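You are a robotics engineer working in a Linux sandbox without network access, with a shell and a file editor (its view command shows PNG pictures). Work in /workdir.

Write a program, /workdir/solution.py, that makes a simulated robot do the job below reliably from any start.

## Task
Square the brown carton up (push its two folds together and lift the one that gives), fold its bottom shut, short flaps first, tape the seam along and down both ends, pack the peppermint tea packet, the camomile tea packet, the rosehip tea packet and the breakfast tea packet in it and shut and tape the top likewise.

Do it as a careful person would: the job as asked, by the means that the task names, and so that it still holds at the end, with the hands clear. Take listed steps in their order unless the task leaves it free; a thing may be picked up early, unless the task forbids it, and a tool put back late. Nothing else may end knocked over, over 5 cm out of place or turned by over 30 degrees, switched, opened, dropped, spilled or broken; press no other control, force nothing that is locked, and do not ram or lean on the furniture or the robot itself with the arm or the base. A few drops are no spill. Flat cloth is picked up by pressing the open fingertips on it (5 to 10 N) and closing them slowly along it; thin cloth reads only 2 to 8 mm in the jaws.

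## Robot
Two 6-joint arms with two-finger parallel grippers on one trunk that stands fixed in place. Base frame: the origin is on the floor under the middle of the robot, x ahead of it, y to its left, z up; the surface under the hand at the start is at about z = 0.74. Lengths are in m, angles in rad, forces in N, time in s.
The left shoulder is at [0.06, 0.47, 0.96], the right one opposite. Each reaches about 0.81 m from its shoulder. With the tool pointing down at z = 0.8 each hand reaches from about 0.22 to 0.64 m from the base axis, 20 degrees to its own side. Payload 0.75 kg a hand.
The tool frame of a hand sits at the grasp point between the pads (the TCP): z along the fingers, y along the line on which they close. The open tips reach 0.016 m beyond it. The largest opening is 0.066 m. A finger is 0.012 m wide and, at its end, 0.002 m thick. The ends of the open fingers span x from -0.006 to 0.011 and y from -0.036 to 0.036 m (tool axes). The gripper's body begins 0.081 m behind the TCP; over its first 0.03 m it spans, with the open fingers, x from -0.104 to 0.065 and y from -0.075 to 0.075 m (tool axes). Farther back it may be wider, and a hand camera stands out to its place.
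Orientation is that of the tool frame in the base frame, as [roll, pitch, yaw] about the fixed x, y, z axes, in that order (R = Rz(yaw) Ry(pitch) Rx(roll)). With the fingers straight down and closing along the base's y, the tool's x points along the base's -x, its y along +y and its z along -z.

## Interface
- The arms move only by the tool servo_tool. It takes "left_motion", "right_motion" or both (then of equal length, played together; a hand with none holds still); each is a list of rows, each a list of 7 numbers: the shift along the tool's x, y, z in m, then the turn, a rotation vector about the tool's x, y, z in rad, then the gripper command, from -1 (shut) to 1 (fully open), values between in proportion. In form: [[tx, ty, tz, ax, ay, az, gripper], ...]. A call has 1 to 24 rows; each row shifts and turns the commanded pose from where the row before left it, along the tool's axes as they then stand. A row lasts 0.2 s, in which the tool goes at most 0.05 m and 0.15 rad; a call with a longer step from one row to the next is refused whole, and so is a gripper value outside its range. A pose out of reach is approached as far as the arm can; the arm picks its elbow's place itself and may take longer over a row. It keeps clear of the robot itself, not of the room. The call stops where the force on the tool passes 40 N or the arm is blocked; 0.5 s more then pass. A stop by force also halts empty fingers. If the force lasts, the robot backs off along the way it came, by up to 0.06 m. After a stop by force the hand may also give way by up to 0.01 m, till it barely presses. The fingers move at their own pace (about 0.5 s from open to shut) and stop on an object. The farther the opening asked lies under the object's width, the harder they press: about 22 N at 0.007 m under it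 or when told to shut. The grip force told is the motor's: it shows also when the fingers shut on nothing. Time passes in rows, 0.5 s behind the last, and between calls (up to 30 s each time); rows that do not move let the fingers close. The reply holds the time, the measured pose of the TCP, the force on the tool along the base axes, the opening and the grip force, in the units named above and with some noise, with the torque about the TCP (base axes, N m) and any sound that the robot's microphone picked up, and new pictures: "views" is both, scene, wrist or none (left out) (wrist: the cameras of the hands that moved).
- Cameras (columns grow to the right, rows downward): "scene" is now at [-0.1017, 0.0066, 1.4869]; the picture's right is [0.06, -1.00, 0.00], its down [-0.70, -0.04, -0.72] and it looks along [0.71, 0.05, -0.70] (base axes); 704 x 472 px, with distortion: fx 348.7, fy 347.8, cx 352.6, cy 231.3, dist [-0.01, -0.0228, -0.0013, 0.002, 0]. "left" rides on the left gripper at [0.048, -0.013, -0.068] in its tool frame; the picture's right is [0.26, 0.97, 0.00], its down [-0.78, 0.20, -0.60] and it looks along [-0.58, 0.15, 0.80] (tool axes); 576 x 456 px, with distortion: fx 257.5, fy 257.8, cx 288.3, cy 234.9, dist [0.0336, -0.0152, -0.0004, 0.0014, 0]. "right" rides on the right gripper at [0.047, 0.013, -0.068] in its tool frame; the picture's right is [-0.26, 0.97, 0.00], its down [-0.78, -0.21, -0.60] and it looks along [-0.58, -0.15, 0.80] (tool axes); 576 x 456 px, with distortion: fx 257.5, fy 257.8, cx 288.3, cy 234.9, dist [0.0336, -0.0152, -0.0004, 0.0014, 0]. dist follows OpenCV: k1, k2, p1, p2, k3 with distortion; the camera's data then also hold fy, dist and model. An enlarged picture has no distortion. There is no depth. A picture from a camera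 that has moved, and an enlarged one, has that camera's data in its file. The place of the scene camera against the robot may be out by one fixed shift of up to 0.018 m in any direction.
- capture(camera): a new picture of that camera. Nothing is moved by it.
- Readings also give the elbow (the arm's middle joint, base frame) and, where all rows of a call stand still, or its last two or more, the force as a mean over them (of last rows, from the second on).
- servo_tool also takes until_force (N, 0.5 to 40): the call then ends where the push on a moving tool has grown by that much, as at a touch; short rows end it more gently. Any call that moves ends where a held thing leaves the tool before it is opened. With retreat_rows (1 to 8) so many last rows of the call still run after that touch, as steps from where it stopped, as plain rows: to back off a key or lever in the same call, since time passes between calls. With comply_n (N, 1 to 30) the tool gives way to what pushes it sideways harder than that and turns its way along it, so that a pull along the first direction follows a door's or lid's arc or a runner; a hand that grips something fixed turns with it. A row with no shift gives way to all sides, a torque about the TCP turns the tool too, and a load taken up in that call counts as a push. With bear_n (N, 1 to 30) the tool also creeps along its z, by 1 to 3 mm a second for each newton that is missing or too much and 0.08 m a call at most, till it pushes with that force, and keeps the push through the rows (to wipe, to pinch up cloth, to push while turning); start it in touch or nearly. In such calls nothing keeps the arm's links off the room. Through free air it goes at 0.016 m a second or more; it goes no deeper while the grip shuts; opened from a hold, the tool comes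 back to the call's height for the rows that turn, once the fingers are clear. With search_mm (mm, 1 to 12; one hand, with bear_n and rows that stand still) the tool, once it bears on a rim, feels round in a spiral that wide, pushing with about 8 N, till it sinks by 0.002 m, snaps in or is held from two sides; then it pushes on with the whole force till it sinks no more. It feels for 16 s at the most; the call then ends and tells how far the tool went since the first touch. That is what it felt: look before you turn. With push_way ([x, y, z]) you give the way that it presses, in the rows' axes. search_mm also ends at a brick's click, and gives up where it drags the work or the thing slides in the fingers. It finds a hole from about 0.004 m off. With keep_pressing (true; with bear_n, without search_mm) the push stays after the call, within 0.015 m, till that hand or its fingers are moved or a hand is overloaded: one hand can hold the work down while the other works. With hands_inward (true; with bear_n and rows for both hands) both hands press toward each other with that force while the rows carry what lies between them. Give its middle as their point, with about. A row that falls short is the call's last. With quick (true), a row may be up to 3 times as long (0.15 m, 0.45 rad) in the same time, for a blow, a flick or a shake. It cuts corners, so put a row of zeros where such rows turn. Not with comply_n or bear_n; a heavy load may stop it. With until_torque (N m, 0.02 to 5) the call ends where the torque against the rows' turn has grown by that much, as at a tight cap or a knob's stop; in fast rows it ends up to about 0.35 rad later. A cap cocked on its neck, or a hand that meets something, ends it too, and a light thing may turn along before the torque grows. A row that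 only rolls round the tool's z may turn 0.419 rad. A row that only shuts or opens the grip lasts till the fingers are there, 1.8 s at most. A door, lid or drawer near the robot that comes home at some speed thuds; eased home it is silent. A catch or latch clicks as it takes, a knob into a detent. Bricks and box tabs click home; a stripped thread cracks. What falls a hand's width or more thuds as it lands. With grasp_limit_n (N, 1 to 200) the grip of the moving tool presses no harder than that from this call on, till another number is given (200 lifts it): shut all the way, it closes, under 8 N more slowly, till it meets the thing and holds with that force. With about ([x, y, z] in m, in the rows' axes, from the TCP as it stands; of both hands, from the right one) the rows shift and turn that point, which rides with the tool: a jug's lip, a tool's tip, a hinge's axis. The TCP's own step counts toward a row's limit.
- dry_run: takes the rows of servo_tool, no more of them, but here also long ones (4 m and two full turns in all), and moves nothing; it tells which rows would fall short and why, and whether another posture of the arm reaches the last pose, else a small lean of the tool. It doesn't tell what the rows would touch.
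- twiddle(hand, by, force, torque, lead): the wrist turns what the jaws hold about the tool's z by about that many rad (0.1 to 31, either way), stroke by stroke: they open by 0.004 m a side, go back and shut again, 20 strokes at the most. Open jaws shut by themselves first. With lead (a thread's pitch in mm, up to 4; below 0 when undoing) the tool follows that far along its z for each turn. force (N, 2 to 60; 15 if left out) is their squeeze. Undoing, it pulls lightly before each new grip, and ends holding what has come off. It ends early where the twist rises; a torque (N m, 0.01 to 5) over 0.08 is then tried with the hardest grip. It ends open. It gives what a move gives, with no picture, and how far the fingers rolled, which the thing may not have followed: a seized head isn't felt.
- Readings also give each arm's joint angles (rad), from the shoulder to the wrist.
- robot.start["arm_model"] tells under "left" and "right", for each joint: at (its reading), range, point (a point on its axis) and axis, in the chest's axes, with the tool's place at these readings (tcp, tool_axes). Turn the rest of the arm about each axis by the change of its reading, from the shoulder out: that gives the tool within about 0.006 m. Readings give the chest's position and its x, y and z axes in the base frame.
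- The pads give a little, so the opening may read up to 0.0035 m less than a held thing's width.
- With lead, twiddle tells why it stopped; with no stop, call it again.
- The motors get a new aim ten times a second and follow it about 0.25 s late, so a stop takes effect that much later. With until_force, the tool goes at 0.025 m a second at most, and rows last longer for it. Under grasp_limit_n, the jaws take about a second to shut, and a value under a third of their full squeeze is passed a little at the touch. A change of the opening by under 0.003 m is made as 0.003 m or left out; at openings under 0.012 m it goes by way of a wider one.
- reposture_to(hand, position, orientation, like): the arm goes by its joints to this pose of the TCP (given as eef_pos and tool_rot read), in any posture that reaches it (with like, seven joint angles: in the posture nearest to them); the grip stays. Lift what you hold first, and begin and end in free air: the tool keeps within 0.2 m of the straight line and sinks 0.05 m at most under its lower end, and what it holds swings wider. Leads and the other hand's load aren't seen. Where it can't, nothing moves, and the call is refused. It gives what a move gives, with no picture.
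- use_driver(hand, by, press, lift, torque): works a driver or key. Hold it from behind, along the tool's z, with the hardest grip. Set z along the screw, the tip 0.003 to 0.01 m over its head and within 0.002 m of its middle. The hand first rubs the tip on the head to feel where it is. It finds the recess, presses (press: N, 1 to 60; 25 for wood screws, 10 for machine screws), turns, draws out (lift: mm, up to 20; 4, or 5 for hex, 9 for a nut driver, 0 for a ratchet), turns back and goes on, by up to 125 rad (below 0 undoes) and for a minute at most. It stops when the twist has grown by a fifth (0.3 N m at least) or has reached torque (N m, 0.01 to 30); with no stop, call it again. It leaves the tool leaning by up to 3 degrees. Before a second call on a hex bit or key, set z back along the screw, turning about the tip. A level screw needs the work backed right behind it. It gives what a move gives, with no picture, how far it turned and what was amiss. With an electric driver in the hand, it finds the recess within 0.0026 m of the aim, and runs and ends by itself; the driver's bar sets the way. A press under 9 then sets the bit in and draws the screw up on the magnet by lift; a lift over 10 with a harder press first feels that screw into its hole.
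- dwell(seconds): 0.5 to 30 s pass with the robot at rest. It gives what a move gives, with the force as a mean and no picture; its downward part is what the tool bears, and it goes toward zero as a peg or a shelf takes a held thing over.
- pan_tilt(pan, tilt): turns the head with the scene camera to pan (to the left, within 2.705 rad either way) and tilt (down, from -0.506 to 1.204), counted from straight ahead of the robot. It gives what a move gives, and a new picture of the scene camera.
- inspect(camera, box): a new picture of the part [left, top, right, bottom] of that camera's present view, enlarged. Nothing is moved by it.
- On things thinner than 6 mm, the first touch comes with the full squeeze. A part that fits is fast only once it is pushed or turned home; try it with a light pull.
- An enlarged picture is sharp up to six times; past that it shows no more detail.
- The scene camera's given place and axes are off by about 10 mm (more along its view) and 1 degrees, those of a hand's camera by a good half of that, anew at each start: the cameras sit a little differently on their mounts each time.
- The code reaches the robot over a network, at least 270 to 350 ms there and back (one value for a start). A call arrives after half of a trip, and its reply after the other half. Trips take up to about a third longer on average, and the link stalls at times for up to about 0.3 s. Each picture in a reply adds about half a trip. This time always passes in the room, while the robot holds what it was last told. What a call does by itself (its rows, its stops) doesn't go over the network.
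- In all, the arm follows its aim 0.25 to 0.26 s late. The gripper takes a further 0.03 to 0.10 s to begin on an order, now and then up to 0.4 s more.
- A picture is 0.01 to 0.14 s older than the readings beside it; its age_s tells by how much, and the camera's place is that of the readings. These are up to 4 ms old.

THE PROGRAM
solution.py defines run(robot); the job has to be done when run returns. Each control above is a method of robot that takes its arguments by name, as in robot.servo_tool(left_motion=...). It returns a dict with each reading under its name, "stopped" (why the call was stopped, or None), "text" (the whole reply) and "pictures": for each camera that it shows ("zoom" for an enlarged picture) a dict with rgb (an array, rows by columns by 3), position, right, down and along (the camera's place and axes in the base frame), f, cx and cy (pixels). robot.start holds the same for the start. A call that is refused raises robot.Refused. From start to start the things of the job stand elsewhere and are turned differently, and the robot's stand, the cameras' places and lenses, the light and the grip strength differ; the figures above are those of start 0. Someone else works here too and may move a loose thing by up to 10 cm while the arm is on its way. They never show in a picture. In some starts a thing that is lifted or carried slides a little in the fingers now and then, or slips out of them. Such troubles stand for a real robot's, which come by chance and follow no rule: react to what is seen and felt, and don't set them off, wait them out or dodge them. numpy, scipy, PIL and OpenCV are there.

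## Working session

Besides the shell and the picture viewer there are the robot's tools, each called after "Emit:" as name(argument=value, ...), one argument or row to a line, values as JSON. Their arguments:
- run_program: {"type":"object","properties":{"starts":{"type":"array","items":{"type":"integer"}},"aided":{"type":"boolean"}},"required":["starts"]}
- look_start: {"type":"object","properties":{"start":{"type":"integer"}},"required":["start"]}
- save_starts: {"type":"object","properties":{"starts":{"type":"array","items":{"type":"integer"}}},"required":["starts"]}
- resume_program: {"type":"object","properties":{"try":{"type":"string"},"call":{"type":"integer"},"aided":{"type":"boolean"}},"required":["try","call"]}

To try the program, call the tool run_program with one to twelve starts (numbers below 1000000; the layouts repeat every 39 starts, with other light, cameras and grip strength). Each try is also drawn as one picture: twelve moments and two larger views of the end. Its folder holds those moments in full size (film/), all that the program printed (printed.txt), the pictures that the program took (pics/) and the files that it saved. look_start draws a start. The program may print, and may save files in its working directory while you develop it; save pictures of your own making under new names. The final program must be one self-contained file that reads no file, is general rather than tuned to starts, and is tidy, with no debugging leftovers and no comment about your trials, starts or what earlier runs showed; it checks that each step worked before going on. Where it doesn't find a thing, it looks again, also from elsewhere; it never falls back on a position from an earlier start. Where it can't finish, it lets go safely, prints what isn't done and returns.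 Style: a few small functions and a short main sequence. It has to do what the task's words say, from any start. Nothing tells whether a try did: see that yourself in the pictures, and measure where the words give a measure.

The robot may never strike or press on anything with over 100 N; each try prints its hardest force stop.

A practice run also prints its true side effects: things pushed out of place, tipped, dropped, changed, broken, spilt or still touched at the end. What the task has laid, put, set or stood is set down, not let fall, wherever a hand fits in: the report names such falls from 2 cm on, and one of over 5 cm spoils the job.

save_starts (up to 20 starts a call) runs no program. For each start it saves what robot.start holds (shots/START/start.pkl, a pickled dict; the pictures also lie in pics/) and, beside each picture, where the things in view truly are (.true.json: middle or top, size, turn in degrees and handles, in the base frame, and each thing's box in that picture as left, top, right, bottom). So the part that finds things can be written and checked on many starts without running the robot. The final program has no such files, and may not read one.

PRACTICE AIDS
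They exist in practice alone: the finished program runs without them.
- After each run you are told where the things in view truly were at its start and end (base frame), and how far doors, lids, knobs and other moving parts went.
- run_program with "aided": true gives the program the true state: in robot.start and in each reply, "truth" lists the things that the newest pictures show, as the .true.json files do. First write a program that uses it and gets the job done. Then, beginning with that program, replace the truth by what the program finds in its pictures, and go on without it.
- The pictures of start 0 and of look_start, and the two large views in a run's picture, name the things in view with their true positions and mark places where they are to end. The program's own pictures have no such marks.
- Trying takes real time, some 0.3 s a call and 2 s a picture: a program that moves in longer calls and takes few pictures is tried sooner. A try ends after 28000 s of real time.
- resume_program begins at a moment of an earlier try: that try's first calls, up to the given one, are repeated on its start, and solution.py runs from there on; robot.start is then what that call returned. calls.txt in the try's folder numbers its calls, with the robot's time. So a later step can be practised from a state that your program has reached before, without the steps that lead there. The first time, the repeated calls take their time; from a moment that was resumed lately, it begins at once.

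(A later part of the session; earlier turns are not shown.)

```bash
cd /workdir && sed -n 1,330p src/e_steps.py
```

```text
# ---------------------------------------------------------------- making room

FLAT = np.array([LENGTH + WIDTH, 0.124, 0.007])           # half sizes of the flat carton
BOX = np.array([LENGTH, WIDTH, UPRIGHT + 0.08 - TABLE])   # and of the open one, from the table up
HAND = np.array([*product((-0.02, 0.02), np.linspace(-0.075, 0.075, 7), (-0.088, -0.113)),        # rail
                 *product((-0.11, -0.085, -0.06), (-0.024, 0.024), (-0.109, -0.15)),              # camera mount
                 *product((0.063,), (-0.024, 0.024), (-0.085, -0.106)),                           # camera
                 *product((-0.02, 0.02), (-0.052, 0.052), (-0.045,))])                            # finger roots
FINGERS = np.array(list(product((-0.008, 0.008), (-0.032, 0.032), (0,))))
WIDE, PACKET_LOAD = opening(0.062), (0.3, np.zeros(3))


def survey(rig, bench):
    """Choose the places of work, clear of the table's edge and of the tape gun."""
    edge = next(x for x in np.arange(0.2, 0.4, 0.005) if bench.on_table((x, -0.1)) > 0 or x > 0.335)
    bench.gun_home = bench.gun()
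    x, gun = max(0.378, edge + 0.095), np.vstack(gun_shape(bench.gun_home))
    right_fold = max(-0.45, *(gun[:, 1] + np.where(np.abs(gun[:, 0] - x) < 0.08, 0.175, 0.07)))
    bench.flat_place = standing(max(x, 0.39), right_fold + LENGTH + 2 * WIDTH, -90)
    bench.station = standing(x, -0.12, -35)
    bench.packing_place = standing(x, 0.7 * (x - 0.385), 0)
    bench.depth = x + 0.16


def hand_fits(T, packets, others=()):
    return (all(gap(apply(T, FINGERS), P, PACKET) > 0.005 and gap(apply(T, HAND), P, PACKET) > 0.01 for P in packets)
            and all(gap(apply(T, HAND), *other) > 0.012 for other in (*others, (shift(-0.3), (0.49, 1, 0.835))))
            and apply(T, HAND)[:, 2].min() > TABLE + 0.015)


def packet_grips(P, leans=(0,), rolls=(0,), turns=(-1,), reaches=(0.027,)):
    """Hand poses on a packet; by default upright ones near either end, with the camera mount beyond that end."""
    return [P @ turn(Z, end) @ shift(-reach, 0, 0.004 - abs(roll) / 6000) @ turn(X, roll) @ pointing((0, 0, 0), lean(X, degrees), way * Y)
            for roll, degrees, reach, way, end in product(rolls, leans, reaches, turns, (0, 180))]


def fetching(arm, bench, P, packets):
    """Ways to pick up a packet such that it can be lowered into the carton."""
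    def raised(T):
        return pose((*(0.85 * T[:2, 3] + 0.15 * arm.base[:2, 3]), 0.985), T[:3, :3])

    return [[Goal(shift(z=0.09) @ T, WIDE), Goal(T, SHUT), shift(z=0.06) @ T, raised(T)]
            for T in packet_grips(P) if hand_fits(T, packets, [(bench.packing_place, BOX)])]


def outline_of(P):
    return apply(P, list(product(np.linspace(-1, 1, 5), (-1, 0, 1), (-1,))) * PACKET)


def lies_well(rig, bench, P, packets, zones, margin):
    return (all(gap(outline_of(P), *zone) > margin for zone in (*zones, (bench.packing_place, BOX + 0.01)))
            and rig.left.choose(fetching(rig.left, bench, P, packets)))


def free_spots(bench, packets, rightmost, leftmost):
    """Places on the table with room for a packet and the fingers, in an order that fills a row."""
    spots = product(np.arange(0.26, 0.6, 0.015), np.arange(rightmost, leftmost, 0.015), range(-180, 180, 45))
    for x, y, yaw in sorted(spots, key=lambda spot: spot[0] - 0.3 * spot[1] + 0.2 * abs(heading(spot[2])[0])):
        points = outline_of(standing(x, y, yaw, TABLE + PACKET[2]))
        if (points[:, 0].max() < bench.depth and all(gap(points, other, PACKET) > 0.022 for other in packets)
                and min(map(bench.on_table, points)) > 0.012):
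            yield standing(x, y, yaw, TABLE + PACKET[2])


def carrying(arm, bench, P, packets, spots):
    """A way to carry a packet to the first of the spots that suits the arm, if there is one."""
    up = shift(z=0.055)
    grips = [T for T in packet_grips(P, (0, 25, 42), (0, 12, -12, 24, -24), (1, -1), (0, 0.025))
             if hand_fits(T, packets, bench.obstacles) and arm.choose([[T @ shift(z=-0.1), T, up @ T]])][:8]
    for S in spots if grips else ():
        ends = [(T, S @ inv(P) @ T) for T in grips if apart(P, S)[1] < 170 and hand_fits(S @ inv(P) @ T, packets, bench.obstacles)]
        chosen = arm.choose([Goal(T @ shift(z=-0.1), WIDE), Goal(T, SHUT), up @ T, up @ E, shift(z=0.012) @ E,
                             Goal(E, WIDE), E @ shift(z=-0.1)] for T, E in ends)
        if chosen:
            return arm, chosen[0]
    return None


def grasp(rig, bench, name, arm, ways):
    """Shut the hand on a thing by one of the ways, if the thing has stayed in place, and return the rest of that way."""
    grip, *rest = rig.approach({arm: ways})[arm]
    for T in (between(arm.goal, grip.pose, 0.72), grip.pose):
        bench.confirm(name)
        rig.go(arm, T, tolerance=0.01)
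    bench.confirm(name)
    rig.go(arm, grip)
    require(rig.holds(arm), f"the {name} is not in the hand")
    return rest


def pick_up(rig, bench, name, arm, ways, load=PACKET_LOAD, widths=(0.034, 0.054)):
    lifted, *rest = grasp(rig, bench, name, arm, ways)
    arm.load = load
    rig.go(arm, lifted)
    arm.haven = arm.joints
    require(widths[0] < rig.width(arm) < widths[1], f"the {name} does not sit in the hand")
    return rest


def make_room(rig, bench, zones=()):
    """Move aside the packets that lie in one of the zones or cannot be packed from where they lie.

    One that the left hand cannot get at is first brought nearer by the right hand."""
    packets = {name: bench.packet(name) for name in PACKETS if name not in bench.packed}
    for name in 3 * sorted(packets, key=lambda name: -packets[name][1, 3]):
        P, others = packets[name], [packets[other] for other in packets if other != name]
        aside = (S for S in free_spots(bench, others, 0.1, 0.5) if lies_well(rig, bench, S, others, zones, 0.012))
        nearer = (S for S in free_spots(bench, others, P[1, 3] + 0.06, 0.11) if S[0, 3] > 0.33 and not bench.obstacles)
        plan = not lies_well(rig, bench, P, others, zones, 0.003) and (
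            carrying(rig.left, bench, P, others, aside) or carrying(rig.right, bench, P, others, nearer))
        if plan:
            arm, way = plan
            rig.go(arm, *pick_up(rig, bench, name, arm, [way]))
            arm.load = EMPTY
            rig.rest(arm)
            bench.expect(name, way[-2].pose)
            packets[name] = bench.packet(name)


# ---------------------------------------------------------------- squaring the carton up

def apart(A, B):
    """The distance and the angle between two poses on the table."""
    return np.linalg.norm((A - B)[:2, 3]), abs(yaw_of(inv(A) @ B))


def dragging(arm, way, along, force):
    """Ways for a hand to press on the flat carton and take it through some poses."""
    out = unit((apply(way[0], along * X) + apply(way[-1], along * X) - 2 * arm.base[:3, 3]) * (1, 1, 0))
    for degrees in (0, 22, 42):
        T = inv(way[0]) @ pointing(apply(way[0], (along, 0, 0.011)), lean(out, degrees), np.cross(Z, out))
        yield [Goal(shift(z=0.03) @ way[0] @ T @ shift(z=-0.06), SHUT), shift(z=0.008) @ way[0] @ T,
               *(Goal(F @ T, push=-force * Z) for F in way), shift(z=0.008) @ way[-1] @ T, shift(z=0.03) @ way[-1] @ T @ shift(z=-0.06)]


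def lay_ready(rig, bench):
    """Slide the flat carton to where both hands get at its folds."""
    goal, middle = bench.flat_place, shift(WIDTH)
    zones = [(goal @ shift(-0.1), (0.065, FLAT[1], 0.1)), (goal @ shift(-0.1), (0.16, 0.04, 0.1)), (bench.station, BOX + 0.025)]
    for _ in range(5):
        flat, _ = bench.lying_carton(88, OPENINGS[:1])
        distance, skew = apart(flat @ middle, goal @ middle)
        turning = [between(flat @ middle, goal @ middle, part) @ inv(middle) for part in np.linspace(0, min(1, 50 / (skew + 1)), 4)]
        make_room(rig, bench, zones + [(F @ middle, FLAT + 0.012) for F in turning[1:]])
        if distance < 0.018 and skew < 7:
            return flat
        plans = {rig.left: list(dragging(rig.left, turning, -0.07, 6)), rig.right: list(dragging(rig.right, turning, 0.19, 6))}
        if skew < 4 or not all(arm.choose(ways) for arm, ways in plans.items()):
            plans = {rig.right: dragging(rig.right, [flat, pose((goal @ middle - flat @ middle)[:3, 3]) @ flat], 0.08, 6)}
        paths = rig.approach(plans)
        bench.confirm("carton")
        rig.move(paths, tolerance=0.03)
        rig.rest(*paths)
    raise Trouble("the flat carton does not slide into place")


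GAUGE = 0.0095   # the opening at which, with one fingertip on the table, the other meets the middle of the right fold


def at_fold(flat, side, way, angle=2.0, out=-0.0015, up=0.0):
    """A fingertip against the left (side 1) or right (side -1) fold of the lying carton, which is opened by an angle."""
    fold = shift(-LENGTH, 0, 0.001) if side > 0 else shift(LENGTH, 0, 0.002) @ turn(Y, -angle) @ shift(2 * WIDTH)
    return flat @ pointing(fold[:3, 3] + (-side * out, 0, up), lean(side * X, 40), way * Z) @ shift(y=-way * (side < 0) * GAUGE / 2)


def square_up(rig, bench):
    """Push the two folds together and lift the one that gives, so far over that the carton springs back square."""
    left, right = rig.arms
    flat, angle = bench.lying_carton()
    if angle < 20 and apart(flat, bench.flat_place)[0] > 0.03:
        flat = lay_ready(rig, bench)
    flat = flat @ shift(0.008)
    arc = [(angle, 8), *((a, force) for a, force in ((12, 8), (13, 20), (32, 14), (45, 10), (60, 10), (72, 9), (84, 8)) if a > angle)]
    over = (110, 6), (124, 4), (137, 3)
    paths = rig.approach({arm: [[Goal(at_fold(flat, arm.side, way, angle, 0.03, 0.09), grip), *(at_fold(flat, arm.side, way, a) for a, _ in (*arc, *over))]
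                                for way in (1, -1)] for arm, grip in ((left, SHUT), (right, opening(GAUGE)))})
    bench.confirm("carton")

    def at(arm, *place):
        return at_fold(flat, arm.side, np.sign(paths[arm][0].pose[2, 1]), *place)

    def lifting(angle, force):
        return Goal(at(right, angle), push=(flat @ turn(Y, -angle))[:3, :3] @ (-force, 0, min(angle / 40, 1.2)))

    def bracing(angle, force):
        return Goal(at(left), push=-lifting(angle, force).push * (1, 1, 0) - 3 * Z)

    rig.move({left: [at(left, 0, 0.018, 0.01), at(left, 0, 0.018, 0.001), bracing(angle, 5)],
              right: [at(right, angle, 0, 0.01), *2 * [Goal(at(right, angle), push=-3 * Z * (angle < 5))]]})
    for stage in arc:
        rig.move({left: [bracing(*stage)], right: [lifting(*stage)]}, tolerance=0.03)
        slack = (rig.miss(right) - rig.miss(left)) @ unit((right.goal - left.goal)[:3, 3])
        require(slack > -0.014, "the finger has slipped off the fold")
        if slack > 0.009:
            rig.move({left: [bracing(angle, 8)], right: [lifting(angle, 8)]})
            raise Trouble("the fold does not give")
    rig.move({left: [at(left, 0, 0.015, 0.008), at(left, 0, 0.06, 0.1)], right: [lifting(90, 8), lifting(100, 8)]}, speed=0.08, tolerance=0.03)
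    rig.rest(left)
    rig.go(right, *(lifting(*stage) for stage in over), tolerance=0.03)
    rig.go(right, *(lifting(a, 3) for a in (120, 100, 86)), at(right, 86, 0.02, 0.1))
    rig.rest(right)
    bench.expect("carton", shift(z=WIDTH) @ flat)
    require(bench.lying_carton()[1] > 70, "the carton has not stayed square")


def stand_up(rig, bench):
    """Take the squared carton by its upper wall, and stand it on its top flaps."""
    arm = rig.right
    flat, angle = bench.lying_carton()
    B, v = lying(flat, angle), flat[:3, 1]
    wall = apply(B, WIDTH * heading(angle) - 0.005 * Z)

    def ways():
        for way in (-1, 1):
            T, before = pointing(wall, v, way * Z), pointing(wall - 0.1 * v, lean(v, 68), way * Z)
            E = shift(z=ON_FLAPS - TABLE) @ bench.station @ turn(Z, 180) @ inv(B) @ T
            yield [Goal(shift(z=0.1) @ before, opening(0.045)), before, Goal(T, SHUT), shift(z=0.088) @ T,
                   pointing(E[:3, 3] + (0.09, 0, 0.08), -Z, way * v), shift(z=0.06) @ E, shift(z=0.012) @ E,
                   Goal(E, opening(0.026)), shift(z=0.15) @ E]

    path = rig.approach({arm: ways()})
    rig.move(path, slice(1))
    bench.confirm("carton")
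    rig.move(path, slice(1, 2))
    arm.load, arm.haven = (0.9, 0.04 * Z), None
    rig.move(path, slice(2, -3))
    require(rig.width(arm) > 0.001, "the carton is not in the hand")
    rig.move(path, slice(-3, None))
    arm.load = EMPTY
    rig.rest(arm)
    bench.expect("carton", shift(z=0.12) @ bench.station)
    bench.obstacles = [(bench.station, BOX)]


def bring_to(rig, bench, place, height):
    """Take the open carton by a long wall to a place, unless it stands there."""
    arm, goal = rig.right, shift(z=height - TABLE) @ place
    for _ in range(3):
        B, _ = bench.carton(height)
        if np.all(np.less(apart(B, goal), (0.016, 6))):
            return B
        grips = [pointing((0, -WIDTH, -0.009), -Z, way * Y) for way in (1, -1)]
        path = rig.approach({arm: [[Goal(shift(z=0.15) @ B @ T, opening(0.03)), Goal(B @ T, SHUT), shift(z=0.01) @ B @ T,
                                    shift(z=0.01) @ goal @ T, Goal(shift(z=0.002) @ goal @ T, opening(0.026)), shift(z=0.15) @ goal @ T]
                                   for T in grips]})
        bench.confirm("carton")
        rig.move(path)
        rig.rest(arm)
        bench.expect("carton", shift(z=-0.03) @ goal)
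    raise Trouble("the carton does not come to its place")


# ---------------------------------------------------------------- folding the flaps

SHORT_FORCE, LONG_FORCE = 2.6, 3.95   # N at the free edge that bend a flap


def hinge(B, side, along=0.0):
    """The frame on a flap's hinge, its x inward. The side is the direction of that wall from the middle, in degrees."""
    return B @ turn(Z, side + 180) @ (shift(-WIDTH, along, 0.004) if side % 180 else shift(-LENGTH, along))


def laid_over(degrees, way):
    """Shut fingers, leaning toward x, that lie on the origin with their flat side: a fingertip pressed hard digs into card."""
    return pointing((0, 0, 0), lean(X, degrees), way * Z) @ shift(0, way * 0.0095, 0.016)


def on_edge(H, skew, way, angle, force=0.0, up=0.0):
    """Shut fingers laid over a flap's free edge, bearing mostly downward so that the carton neither slides nor tips."""
    sine, cosine = np.sin(np.radians(angle)), np.cos(np.radians(angle))
    down = force / max(sine, 1 / 3)
    inward = max(0, force * min(1, angle / 10) - down * sine) / max(cosine, 0.5)
    T = H @ shift(FLAP * sine, 0, FLAP * cosine + up) @ turn(Z, skew) @ laid_over(70 - angle / 10, way)
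    return Goal(T, SHUT, inward * H[:3, 0] - down * Z)


def on_face(H, axes, radius, angle, force=0.0, up=0.0):
    """Fingertips on the outer face of a flap."""
    return Goal(pose(apply(H @ turn(Y, angle), (-0.003, 0, radius)) + up * Z, axes[:3, :3]), push=-force * Z)


def folding(H, skew, way, force, start, end):
    return ([on_edge(H, skew, way, start, up=up) for up in (0.07, 0.01)]
            + [on_edge(H, skew, way, angle, force) for angle in (start, *(a for a in (10, 20, 35, 55, 72) if start < a < end), end)])


def releasing(H, skew, way):
    return [on_edge(H, skew, way, angle, up=up) for angle, up in ((60, 0), (42, 0.003), (28, 0.03), (28, 0.08))]


def bend_short_flap(rig, bench, height, side):
    """Bend a short flap in, so that it springs back only halfway."""
    arm, B = rig.left if side else rig.right, bring_to(rig, bench, bench.station, height)
    options = [(hinge(B, side, skew / 1000), skew, way) for skew in ((0, -20) if side else (-25, -35)) for way in (1, -1)]
    path = rig.approach({arm: [folding(*option, SHORT_FORCE, 0, 78) + releasing(*option) for option in options]})
    bench.confirm("carton")
    rig.move(path, slice(-4))
    rig.move(path, slice(-4, None))
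    rig.rest(arm)


def hold_short_flaps(rig, bench, B):
    """Press both short flaps level, and wedge the open right hand between their edges."""
    left, right = rig.arms
    far, near = hinge(B, 0, 0.035), hinge(B, 180)
    stages = (20, 0, 0.08), (20, 0, 0.03), (35, 0, 0.002), (55, 0.4, 0), (75, 0.9, 0), (90, 1, 0), (98, 1, 0)

    def with_one_finger(way):
        goals = [on_face(far, B @ pointing(Z, -Z, way * X), 0.068, angle, 2.9 * share, up) for angle, share, up in stages]
        return [Goal(goal.pose @ shift(y=-0.034 * way), OPEN, goal.push) for goal in goals]

    def with_both(way):
        return [on_face(near, B @ pointing(Z, lean(X, 55), way * Z), 0.045, min(angle, 94), 4.4 * share, up)._replace(grip=SHUT)
                for angle, share, up in stages]

    paths = rig.approach({right: map(with_one_finger, (-1, 1)), left: map(with_both, (1, -1))})
    bench.confirm("carton")
    rig.move(paths, tolerance=0.012)
    wedge = pose(apply(B, (0, -0.035, -0.01)), right.goal[:3, :3])
    rig.go(right, Goal(wedge, push=-3 * B[:3, 0] - 3 * Z), Goal(wedge, push=-4 * Z), speed=0.03)
    rig.go(left, shift(z=0.015) @ left.goal, shift(z=0.06) @ left.goal @ shift(z=-0.13))


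def shut(rig, bench, height):
    """Fold the long flaps onto the short ones, which must stay level meanwhile, and leave the left hand holding them."""
    left, right = rig.arms
    B, flaps = bench.carton(height)
    first, second = hinge(B, 90, -0.085), hinge(B, 270, -0.05)

    def first_flap(skew, way):
```

```bash
cd /workdir && sed -n 330,620p src/e_steps.py; cat dev/over.py
```

```text
    def first_flap(skew, way):
        axes = on_edge(first, skew, way, 89).pose
        return (folding(first, skew, way, LONG_FORCE, flaps[1], 78) + releasing(first, skew, way)[:-1]
                + [on_face(first, axes, 0.05, *stage) for stage in ((20, 0, 0.03), (40, 0, 0.003), (55, 2.5), (75, 5), (90, 10), (90, 0, 0.026))]
                + [on_edge(first, skew, way, 89, up=0.024), on_edge(first, skew, way, 89, 11)])

    options = list(product((30, 42), (-1, 1)))
    if flaps[1] == 90:
        return rig.move(rig.approach({left: [[on_edge(first, *option, 89, up=0.07), *first_flap(*option)[-2:]] for option in options]}))
    if flaps[1] < 30:
        hold_short_flaps(rig, bench, B)
    path = rig.approach({left: [first_flap(*option) for option in options]})
    rig.move(path, slice(-11), tolerance=0.012)
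    rig.move(path, slice(-11, -3), tolerance=0.012)
    if flaps[1] < 30:
        rig.go(right, shift(z=0.12) @ right.goal, pose(0.15 * Z - 0.07 * B[:3, 1]) @ right.goal)
    rig.move(rig.approach({right: [folding(second, skew, way, LONG_FORCE, flaps[3], 89) + [on_edge(second, skew, way, 89, 11)]
                                   for skew in (0, 20, -20) for way in (-1, 1)]}), tolerance=0.019)
    rig.move(path, slice(-3, None), tolerance=0.012)
    rig.go(right, shift(z=0.015) @ right.goal, shift(z=0.04) @ right.goal @ shift(z=-0.1))
    rig.rest(right)


# ---------------------------------------------------------------- taping

GUN_WEIGHT, GUN_MIDDLE = 4.4, np.array([0.0265, 0, 0])

# The roller's way up one end, along the seam and down the other end, where tilting the gun brings the blade on.
# Each row: place along and above, tilt, twist in the grip, push ahead and down.
STRIP = (((-0.14, 0.06, -8), (-0.137, -0.06, -8), (-0.1245, -0.06, -6), (-0.1245, -0.06, -4, 5, 4.5, 0),
          (-0.1245, -0.045, -4, 5, 4.5, -1), (-0.1245, -0.009, -4, 5, 4.5, -1), (-0.13, -0.005, -3, 2), (-0.13, 0.028, 0, 1)),
         ((-0.104, 0.028, 5), (-0.104, 0.012, 5, 0, 0, 6), (-0.03, 0.012, 10, 0, 1.5, 7)),
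         ((0.105, 0.012, 25, 0, 1.5, 7), (0.105, 0.024, 30)),
         ((0.142, 0.026, 58), (0.142, -0.012, 58, -2), (0.1245, -0.012, 57, -2), (0.1245, -0.012, 55, -6, -4.5, 1.5),
          (0.1245, -0.028, 55, -6, -4.5, 2.5), (0.1245, -0.066, 55, -6, -4.5, 2.5), (0.1245, -0.06, 33, -4, -2, 0),
          (0.15, -0.03, 35), (0.15, 0.04, 20), (0, 0.07, 0)))


def rolling(B, along, above, tilt, twist=0, ahead=0, down=0):
    swerve = 0.009 * (along > LENGTH)   # leaning on the last end, the gun gives way sideways by so much
    seam = B @ shift(0, swerve, 0.006) @ turn(Z, 180)
    T = seam @ pose((along, 0, above), np.c_[-Z, -X, Y]) @ turn(Z, tilt) @ turned_about(apply(inv(ROLLER), PINCH), Z, -twist)
    return Goal(T, push=ahead * seam[:3, 0] - down * Z)


def on_handle(degrees, along=-0.034, depth=0.022, way=-1):
    return pointing((along, HANDLE[1, 3], -depth), lean(X, degrees), way * Y)


def hovers(T):
    """Poses above a grip on the gun, the later ones with the nose higher."""
    return [shift(z=0.09) @ T @ turn(Y, degrees) for degrees in (10, 20, 30, 0)]


def handy_place(arm, G):
    """The nearest place where the hand can take the gun from behind."""
    for ahead, yaw in product((0, 0.03, 0.05, 0.07, 0.09, 0.11, -0.03), (0, 11, -11, 18, -18)):
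        place = shift(ahead) @ G @ turn(Z, yaw)
        grips = [shift(-0.008 * (ahead > 0)) @ place @ turn(Z, error) @ on_handle(38) for error in ((-6, 0, 6) if ahead or yaw else (-3, 3))]
        if all(hand_fits(T, ()) and arm.choose([above, T] for above in hovers(T)) for T in grips):
            return place
    raise Trouble("the tape gun is out of reach")


def slide_gun(rig, bench, start, end):
    arm, up = rig.right, shift(z=0.08)
    ways = [[Goal(up @ start @ T, opening(0.043)), Goal(start @ T, SHUT), Goal(end @ T, push=1.5 * Z), Goal(end @ T, opening(0.043)), up @ end @ T]
            for T in (on_handle(degrees, -0.04, 0.016, 1) for degrees in (10, 30))]
    rig.go(arm, *grasp(rig, bench, "tape gun", arm, ways), tolerance=0.02)
    rig.rest(arm)
    bench.expect("tape gun", end)


def take_gun(rig, bench):
    arm, G = rig.right, bench.gun()
    for _ in range(3):
        if not np.allclose(handy_place(arm, G), G):
            slide_gun(rig, bench, G, handy_place(arm, G))
            G = bench.gun()
    bench.gun_place, T = G, G @ on_handle(38)
    held = inv(on_handle(49, -0.038, 0.019))
    pick_up(rig, bench, "tape gun", arm, [[Goal(above, opening(0.043)), Goal(T, SHUT), above] for above in hovers(T)],
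            (GUN_WEIGHT, apply(held, GUN_MIDDLE)), (0.018, 0.026))
    arm.frame, arm.load = TIPS @ held @ ROLLER, (GUN_WEIGHT, apply(inv(ROLLER), GUN_MIDDLE))


def put_gun_back(rig, bench):
    """Slide the gun to where it lay at first, if it has left that place."""
    for _ in range(3):
        G = bench.gun()
        if np.all(np.less(apart(G, bench.gun_home), (0.025, 20))):
            return
        slide_gun(rig, bench, G, bench.gun_home)
    raise Trouble("the tape gun does not come back to its place")


def return_gun(rig, bench):
    arm, level = rig.right, bench.gun_place @ ROLLER @ inv(rig.right.frame) @ TIPS
    arm.frame, arm.load = TIPS, (GUN_WEIGHT, apply(inv(level) @ bench.gun_place, GUN_MIDDLE))
    T = shift(z=-0.002) @ level @ turn(Y, -9)
    rig.move(rig.approach({arm: [[above, shift(z=0.006) @ T] for above in hovers(T)]}), tolerance=0.025)
    arm.load = EMPTY
    rig.go(arm, Goal(T, opening(0.043)), tolerance=0.025)
    rig.go(arm, arm.choose([T, above] for above in hovers(T))[0][-1])
    rig.rest(arm)


def tape(rig, bench, height):
    """Roll a strip on, listening to it rip off the roll. Once it holds the flaps, the left hand makes way and steadies the carton."""
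    left, right = rig.arms
    B, _ = bench.carton(height)
    persist(rig, [right], take_gun, rig, bench)
    parts = [[rolling(B, *row) for row in rows] for rows in STRIP]
    rig.approach({right: [[shift(-0.03, -0.15, -0.04) @ parts[0][0].pose, *chain(*parts)]]})
    roller = rig.where(right)
    right.frame = right.frame @ inv(roller) @ bench.held_gun(roller @ inv(ROLLER)) @ ROLLER
    bench.confirm("carton")
    pins = [hinge(B, 90, -0.035) @ turn(Z, skew) @ laid_over(76, np.sign(left.goal[2, 1])) for skew in (30, 45)]
    pinning = left.onward([shift(z=0.02) @ left.goal, shift(z=0.02) @ T, Goal(T, push=-12 * Z),
                           shift(-0.01, 0.01, 0.02) @ T, shift(-0.04, 0.07, 0.1) @ T] for T in pins)
    for k, part in enumerate(parts):
        if k == 2:
            rig.go(left, *pinning[:3])
        rips = rig.rips
        rig.go(right, *part, speed=0.03, tolerance=0.025)
        require(rig.rips > rips, "the tape does not run off the roll")
    rig.go(right, shift(-0.03, -0.15, 0.02) @ right.goal)
    rig.go(left, *pinning[3:])
    rig.rest(left)
    return_gun(rig, bench)


def check_tape(rig, bench, height):
    """Look at the seam and the near end with the head, and at the far end with the right hand."""
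    B, _ = bench.carton(height)
    near, far = ([(end * LENGTH, 0, -down) for down in (0.014, 0.028, 0.044)] for end in (-1, 1))
    seam = [(along, 0, 0.006) for along in np.linspace(-0.095, 0.095, 11)]
    require(shows_tape(bench.zoom(B[:3, 3], 0.23), B, seam + near), "the seam or its near end lacks tape")
    rig.approach({rig.right: [[Goal(B @ pointing(far[1], (-0.6, across, -0.55), -X) @ shift(z=-0.13), OPEN)] for across in (0.6, 0.9)]})
    require(shows_tape(bench.hand(rig.right), B, far), "the seam's far end lacks tape")
    rig.rest(rig.right)


# ---------------------------------------------------------------- turning over and packing

def clasping(side, way, C, roll, slope, out, force=0.0, up=0.0):
    """Fingertips against a long wall, the left ones shut so that both right ones bear. C lies on the axis through the hands."""
    T = shift(0, side * (WIDTH + 0.002 + out), up) @ turn(X, side * slope) @ turn(Y, roll) @ pointing((0, 0, 0), -side * Y, way * X)
    return Goal(C @ T, SHUT if side > 0 else opening(0.06), -side * force * C[:3, 1])


def turning_over(side, way, start, end, roll):
    high, above = (pose((*C[:2, 3], 0.945), C[:3, :3]) for C in (start, end))
    stages = [(start, 0, 10, 0.03, 0, 0.15), (start, 0, 35, 0.02), (start, 0, 35, 0.003), (start, 0, 35, 0.003, 6), (high, 0, 25, 0.002, 6),
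              *((above, part, 0, 0, 6) for part in np.linspace(0, roll, 5)), (above, roll, 25, 0.002, 6),
              (end, roll, 35, 0.003, 6), (end, roll, 35, 0.003), (end, roll, 35, 0.03), (end, roll, 35, 0.06, 0, 0.14)]
    return [clasping(side, way, *stage) for stage in stages]


def turn_over(rig, bench):
    """Clasp the carton between both hands and turn it onto its taped bottom."""
    B, _ = bench.carton(ON_FLAPS)
    for along, roll in product((0, 0.025, 0.05, 0.072), (180, -180)):
        start, end = B @ shift(-along, 0, -0.076), bench.packing_place @ shift(along, 0, 0.082)
        plans = {arm: [turning_over(arm.side, way, start, end, roll) for way in (1, -1)] for arm in rig.arms}
        if all(arm.choose(ways) for arm, ways in plans.items()):
            break
    paths = rig.approach(plans)
    bench.confirm("carton")
    rig.move(paths, slice(3))
    rig.move(paths, slice(3, -4), speed=0.08)
    rig.move(paths, slice(-4, None))
    rig.rest()
    bench.expect("carton", shift(z=0.09) @ bench.packing_place)
    bench.obstacles = [(bench.packing_place, BOX)]


# Along the carton, for each packet: where it is lowered, how far it pushes the earlier ones, and where it is let go.
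SLOTS = (0.026, 0.026, 0.026), (-0.033, 0.033, -0.028), (0.024, -0.033, -0.031), (0.022, 0.022, 0.022)


def in_carton(B, along, height):
    return B @ shift(along, -0.035, height - UPRIGHT) @ turn(Y, -250 * along) @ pointing((0, 0, 0), lean(-Y, 22), X)


def over_carton(B):
    return B @ pointing((0, -0.01, 0.14), lean(-Y, 10), X)


def put_in(rig, bench, name, B):
    arm, (enter, push, leave) = rig.left, SLOTS[len(bench.packed)]
    make_room(rig, bench)
    others = [bench.last_packet(other) for other in PACKETS if other not in (name, *bench.packed)]
    bench.lifted.add(name)
    rig.go(arm, *pick_up(rig, bench, name, arm, fetching(arm, bench, bench.last_packet(name), others)))
    path = rig.approach({arm: [[in_carton(B, enter, 0.99), in_carton(B, enter, 0.85), in_carton(B, enter, 0.8), in_carton(B, push, 0.8),
                                in_carton(B, leave, 0.8), Goal(in_carton(B, leave, 0.795), opening(0.057)), in_carton(B, leave, 0.85),
                                in_carton(B, leave, 0.93), over_carton(B)]]})
    require(rig.holds(arm), f"the {name} has slipped out")
    bench.confirm("carton")
    rig.move(path, slice(1), tolerance=0.012)
    arm.haven = None
    rig.move(path, slice(1, 2), tolerance=0.012)
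    rig.move(path, slice(2, None))
    arm.load = EMPTY


def pack(rig, bench, name):
    """Put a packet into the carton, unless an attempt that was broken off has got it there."""
    B = bring_to(rig, bench, bench.packing_place, UPRIGHT)
    if name in bench.lifted:
        rig.approach({rig.left: [[Goal(over_carton(B), WIDE)]]})
    if name not in bench.lifted or not bench.shows_inside(name, B):
        rig.rest(rig.left)
        put_in(rig, bench, name, B)
        require(bench.shows_inside(name, B), f"the {name} does not show in the carton")
    rig.rest(rig.left)
    bench.packed.append(name)


# ---------------------------------------------------------------- the job

def set_down(rig, arm):
    """Lower what a hand holds, over the place that it came from, till it stands."""
    if arm.haven is not None:
        with suppress(Trouble):
            rig.go(arm, shift(z=0.05) @ arm.goal)
        rig.sweep({arm: arm.haven})
    while rig.miss(arm)[2] < 0.008 and arm.goal[2, 3] > TABLE + 0.01:
        rig.go(arm, shift(z=-0.01) @ arm.goal, tolerance=1)


def let_go(rig, arms):
    """Set down what the hands carry, and draw them back."""
    for arm in arms[::-1]:
        arm.frame = TIPS
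        with suppress(Trouble):
            if arm.load[0] and rig.holds(arm):
                set_down(rig, arm)
        arm.load, arm.haven = EMPTY, None
        with suppress(Trouble):
            if not np.allclose(arm.joints, REST, atol=0.1):
                rig.go(arm, Goal(arm.goal, opening(rig.width(arm) + 0.018) if rig.holds(arm) else None), tolerance=1)
                rig.go(arm, *arm.onward([shift(z=up) @ arm.goal @ shift(z=up - 0.13)] for up in (0.02, 0.07, 0.13)), tolerance=1)
    rig.reset(*arms)


def persist(rig, arms, step, *arguments):
    """Try a step up to four times."""
    for tries_left in (3, 2, 1, 0):
        try:
            return step(*arguments)
        except Trouble as trouble:
            print(f"{step.__name__.replace('_', ' ')}: {trouble}")
            let_go(rig, arms)
            if not tries_left:
                raise


def seal(rig, bench, height):
    shut(rig, bench, height)
    tape(rig, bench, height)
    check_tape(rig, bench, height)


STEPS = [("square the carton up", [(calibrate,), (survey,), (lay_ready,), (square_up,), (stand_up,)]),
         ("shut and tape the bottom", [(bend_short_flap, ON_FLAPS, 0), (bend_short_flap, ON_FLAPS, 180), (seal, ON_FLAPS)]),
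         ("pack the tea", [(make_room,), (turn_over,), *((pack, name) for name in PACKETS)]),
         ("shut and tape the top", [(bend_short_flap, UPRIGHT, 0), (bend_short_flap, UPRIGHT, 180), (seal, UPRIGHT)]),
         ("put the tape gun back", [(put_gun_back,)])]


def run(robot):
    rig = Rig(robot)
    bench = Bench(rig)
    for k, (_, steps) in enumerate(STEPS):
        try:
            for step, *arguments in steps:
                persist(rig, rig.arms, step, rig, bench, *arguments)
        except Trouble as trouble:
            print(f"Not done: {'; '.join(what for what, _ in STEPS[k:])} ({trouble}).")
            return
    print("The carton is packed and taped.")


# ---- development only
import pickle, os, sys, time, builtins, traceback
_LOG=open('log.txt','a'); D=dict(n=0,T={},new={},step='',k=0)
def log(*a): _LOG.write(' '.join(map(str,a))+'\n'); _LOG.flush()
def print(*a): log('PRINT',*a); builtins.print(*a)
np.set_printoptions(precision=3,suppress=True,linewidth=200)
def mm(v): return ','.join(f'{x*1000:.0f}' for x in v)
def pz(T): return f'{mm(T[:2,3])},{yaw_of(T):.0f}'
def line():
    return '/'.join(f'{f.lineno}' for f in traceback.extract_stack() if f.filename==Rig.go.__code__.co_filename and survey.__code__.co_firstlineno<f.lineno<log.__code__.co_firstlineno and f.name not in('persist','run','seal'))
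_call=Rig.call
def call(s,control,**k):
    D['n']+=1; real=s.robot
    class Spy:
        Refused=real.Refused
        def __getattr__(_,c):
            def f(**k):
                r=getattr(real,c)(**k)
                if r.get('truth'): D['new']={t['name']:t for t in r['truth']}; D['T'].update(D['new'])
                extra=[l for l in r['text'].split('\n') if l and not l.startswith(('t:','left_','right_','chest','head','left joints','right joints'))]
                if extra and c in('servo_tool','reposture_to') and k.get('views','none')=='none': log(f"   [{D['n']}] >>",[e[:200] for e in extra])
                return r
            return f
    s.robot=Spy()
    try: return _call(s,control,**k)
    finally: s.robot=real
Rig.call=call
def boxtruth():
    c=D['new'].get('brown carton')
    return (f"box {mm(c['centre'])},{c.get('yaw')},t{c.get('tilt')} " if c else '')+' '.join(''.join(w[0] for w in n.split()[2:4])+f"{t['now']:.0f}" for n,t in sorted(D['new'].items()) if 'now' in t and abs(t['now'])>1.5)
_move=Rig.move
FINE=(); ROWS=1
def move(s,paths,*a,**k):
    n=len(next(iter(paths.values()))[a[0] if a else slice(None)])
    if D['k'] in FINE and n>1:
        for i in range(n): move(s,{x:list(g)[a[0] if a else slice(None)][i:i+1] for x,g in paths.items()},**(k if i==n-1 else dict(k,tolerance=1)))
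        return
    if ROWS and k.get('speed')==.03 and k.get('tolerance')==.025:
        out=[]
        for g in paths[s.right]:
            r=s.rips; _move(s,{s.right:[g]},speed=.03,tolerance=1); out.append(roller(s)+'R'*(s.rips-r))
        log('ROLL',*out)
        paths={s.right:paths[s.right][-1:]}
    try: return _move(s,paths,*a,**k)
    finally:
        b=boxtruth(); log(f"[{D['n']}] L{line()}",*[f"{x.name[0]}:{mm(s.where(x)[:3,3])} e={mm(s.miss(x))} w={s.width(x)*1000:.0f} F={mm(np.array(s.reply[x.name+'_contact_force'])/1000)}" for x in paths],'' if b==D.get('b') else '| '+b); D['b']=b
Rig.move=move
_sweep=Rig.sweep
def sweep(s,post,*a,**k):
    cross=[x.name for x,q in post.items() if q[4]*x.joints[4]<0]
    try: return _sweep(s,post,*a,**k)
    finally:
        for x,q in post.items():
            d=s.readings(x)+x.offsets-q
            if np.abs(d).max()>.06: log(f"[{D['n']}] L{line()} SWEEP {x.name} cross={x.name in cross} dq={d} to {q}")
Rig.sweep=sweep
def spy(name,true):
    old=getattr(Bench,name)
    def f(s,*a):
        r=old(s,*a); T=r[0] if isinstance(r,tuple) else r; t=D['new'].get(true(*a)) if true else None
        log(f"[{D['n']}] see {name} {a if name=='packet' else ''} {pz(T)} {r[1] if isinstance(r,tuple) else ''}",f"true {mm(t['centre'][:2])},{t.get('yaw')}" if t else '',boxtruth() if 'carton' in name else '')
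        return r
    setattr(Bench,name,f)
spy('lying_carton',None); spy('carton',None); spy('packet',lambda n:n+' packet'); spy('gun',lambda:'red tape gun')
_hg=Bench.held_gun
def hg(s,e):
    W=_hg(s,e); v=to_six(inv(e)@W); t=D['new'].get('red tape gun')
    log(f"[{D['n']}] held gun",mm(v[:3]),np.degrees(v[3:]).round(1),t and ('true c',mm(apply(inv(W),t['centre'])),'h',mm(apply(inv(W),t['handles'][0])-(-.0935,-.0165,0)))); return W
Bench.held_gun=hg
_seek=Bench.seek
_sight=View.sight
def sight(s,mask,shape,*search):
    fit=s.fit(mask,shape,*search); s.fit=lambda *a:fit; ok='bad'
    try: r=_sight(s,mask,shape,*search); ok='ok'; return r
    finally:
        del s.fit; im=np.clip(s.rgb*128,0,255).astype(np.uint8).copy(); solids=shape(fit[0],*fit[1]); ins=s.outline(solids)>0; m=mask>0
        for P in solids: cv2.polylines(im,[cv2.convexHull((s.pixels(P)*16).astype(np.int32))],True,(0,255,255),1,cv2.LINE_AA,4)
        cv2.imwrite(f"fit{D['n']:03d}_{ok}.jpg",im[...,::-1])
        if ok=='bad' and ins.any(): log(f"[{D['n']}] BAD sight {fit} in={m[ins].mean():.2f} plain={(s.plain&~m)[ins].mean():.2f} ring={m[grown(ins,8)&~grown(ins,3)].mean():.2f} edge={ins.sum()-ins[1:-1,1:-1].sum()}")
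View.sight=sight
def confirm(s,name,old=Bench.confirm):
    z=s.zoom
    def zoom(*a):
        v=z(*a); t=s.seen[name]; c=v.coloured('any')&(v.value>.35); q=v.share(v.plain,t.marks),v.share(c,t.margin),v.share(c,t.marks)
        if max(q[:2])>.03: log(f"[{D['n']}] confirm {name[:3]}",*(f'{x*100:.0f}' for x in q))
        return v
    s.zoom=zoom
    try: return old(s,name)
    finally: del s.zoom
Bench.confirm=confirm
_persist=persist
class Done(BaseException): pass
def persist(rig,arms,step,*a):
    if sys._getframe(1).f_code.co_name!='run': return _persist(rig,arms,step,*a)
    bench=a[1]; D['k']+=1
    if RESUME:
        st=pickle.load(open(f'/workdir/runs/{RESUME[0]}/st{RESUME[1]}.pkl','rb'))
        if D['k']<st['k']: return
        if D['k']==st['k']:
            D['n']=RESUME[1]; bench.__dict__.update(st['bench']); bench.seen={k:Sighting(*(*v,v[-1])[:5]) for k,v in bench.seen.items()}
            for arm,d in zip(rig.arms,st['arms']): arm.__dict__.update(d)
    pickle.dump(dict(k=D['k'],arms=[x.__dict__ for x in rig.arms],bench={**{k:v for k,v in bench.__dict__.items() if k!='rig'},'seen':{k:tuple(v) for k,v in bench.seen.items()}}),open(f"st{D['n']}.pkl",'wb'))
    log(f"=== {D['k']} {step.__name__} {a[2:]} call {D['n']} t={rig.reply['t']}")
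    if D['k']==UPTO: raise Done
    def once(*a):
        try: return step(*a)
        except Trouble:
            log('TROUBLE at',[f.lineno for f in traceback.extract_tb(sys.exc_info()[2])]); D['bad']=D.get('bad',0)+1
            if D['bad']>MAXBAD: bench.zoom(np.array([.4,-.1,.8]),.45); log(repr(sys.exc_info()[1])); raise Done
            raise
    once.__name__=step.__name__
    return _persist(rig,arms,once,*a)
_run=run
def run(robot):
    if RESUME: robot.start['pictures']=pickle.load(open('/workdir/shots/0/start.pkl','rb'))['pictures']
    try: _run(robot)
    except Done: pass
    except Exception: log(traceback.format_exc()); raise
    log('END',D['n'])
_hand=Bench.hand
def hand(s,arm): D['v']=_hand(s,arm); return D['v']
Bench.hand=hand
def si(s,name,B,old=Bench.shows_inside):
    r=old(s,name,B); v=D['v']; m=v.outline([block(shift(z=TABLE+0.04-UPRIGHT)@B,(LENGTH,WIDTH,0))])>0
    log(f"[{D['n']}] inside {name} {r}",*(f'{c[0]}{v.coloured(c)[m].mean()*100:.1f}' for c in PACKETS.values())); return r
Bench.shows_inside=si
def shows_tape(view,B,places,old=shows_tape):
    px=view.pixels(apply(B,np.array(places)[:,None]+np.outer((-0.01,0.01,-0.046,0.046),Y))); c=cv2.remap(cv2.blur(view.rgb[...,0]-view.rgb[...,1],(7,7)),px.astype(np.float32),None,1); q=c[:,:2].sum(1)/(c[:,2:].sum(1)+1e-9)
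    log('tape diffs' if len(q)>3 else 'far tape',*(f'{v:.1f}' for v in (*sorted(q[:-3])[:1],*q[-3:]))); return old(view,B,places)
def truegun(rig):
    t=D['new'].get('red tape gun'); W=rig.where(rig.right)@inv(ROLLER)
    c,h=np.array(t['centre']),np.array(t['handles'][0]); a=W[:3,:3]@unit((.0935,.0165,0)); b=unit(c-h)
    return pose(c,Rotation.from_rotvec(np.cross(a,b)).as_matrix()@W[:3,:3])
def truebox():
    c=D['T']['brown carton']; m=np.array(c['centre'])-.076*heading((c['yaw']+90)%180); return standing(m[0],m[1],(c['yaw']+90)%180-90,ON_FLAPS if c['centre'][2]>.83 else UPRIGHT)
def roller(rig):
    if 'red tape gun' not in D['new']: return '?'
    P=inv(truebox())@truegun(rig)@ROLLER; return f"({mm(P[:3,3])} t{np.degrees(np.arctan2(P[0,0],-P[2,0])):.0f} w{rig.width(rig.right)*1000:.1f})"
def mark(rig,bench,k):
    pickle.dump(dict(k=k,arms=[x.__dict__ for x in rig.arms],bench={**{k:v for k,v in bench.__dict__.items() if k!='rig'},'seen':{k:tuple(v) for k,v in bench.seen.items()}}),open(f"st{D['n']}.pkl",'wb')); log('MARK',D['n'])
```

```bash
cd /workdir && tools/dev.sh 0 7 && cat tools/dev.sh tools/s.sh tools/t.sh
```

```text
built
#!/bin/bash
# dev.sh [UPTO] [MAXBAD] [try call]
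cd /workdir; cat src/*.py dev/over.py $X > solution.py
r=None; [ -n "$3" ] && r="('$3',$4)"
echo "UPTO,MAXBAD,RESUME=${1:-0},${2:-0},$r" >> solution.py; echo "FINE=[$FINE]" >> solution.py; python3 -m py_compile solution.py && echo built
#!/bin/bash
# s.sh [runno] : one-line summary per start + unusual lines
cd /workdir; date +%T; n=${1:-$(ls runs | cut -d_ -f1 | sort -n | tail -1)}
for d in runs/${n}_*; do echo "## $d $(grep '^===' $d/log.txt | tail -1)"; grep -E 'BAD|SWEEP|TROUBLE|Trouble|PRINT|Error|>>' $d/log.txt | grep -vE "heard: (rip|snap|, )*'\]" | cut -c1-${W:-150} | tail -${N:-6}; done
#!/bin/bash
# t.sh [lines] : tail the logs of the last run(s)
cd /workdir; date +%T; n=${2:-$(ls runs | cut -d_ -f1 | sort -n | tail -1)}; for d in runs/${n}_*; do echo "## $d"; tail -${1:-25} $d/log.txt | cut -c1-${W:-170}; done
```

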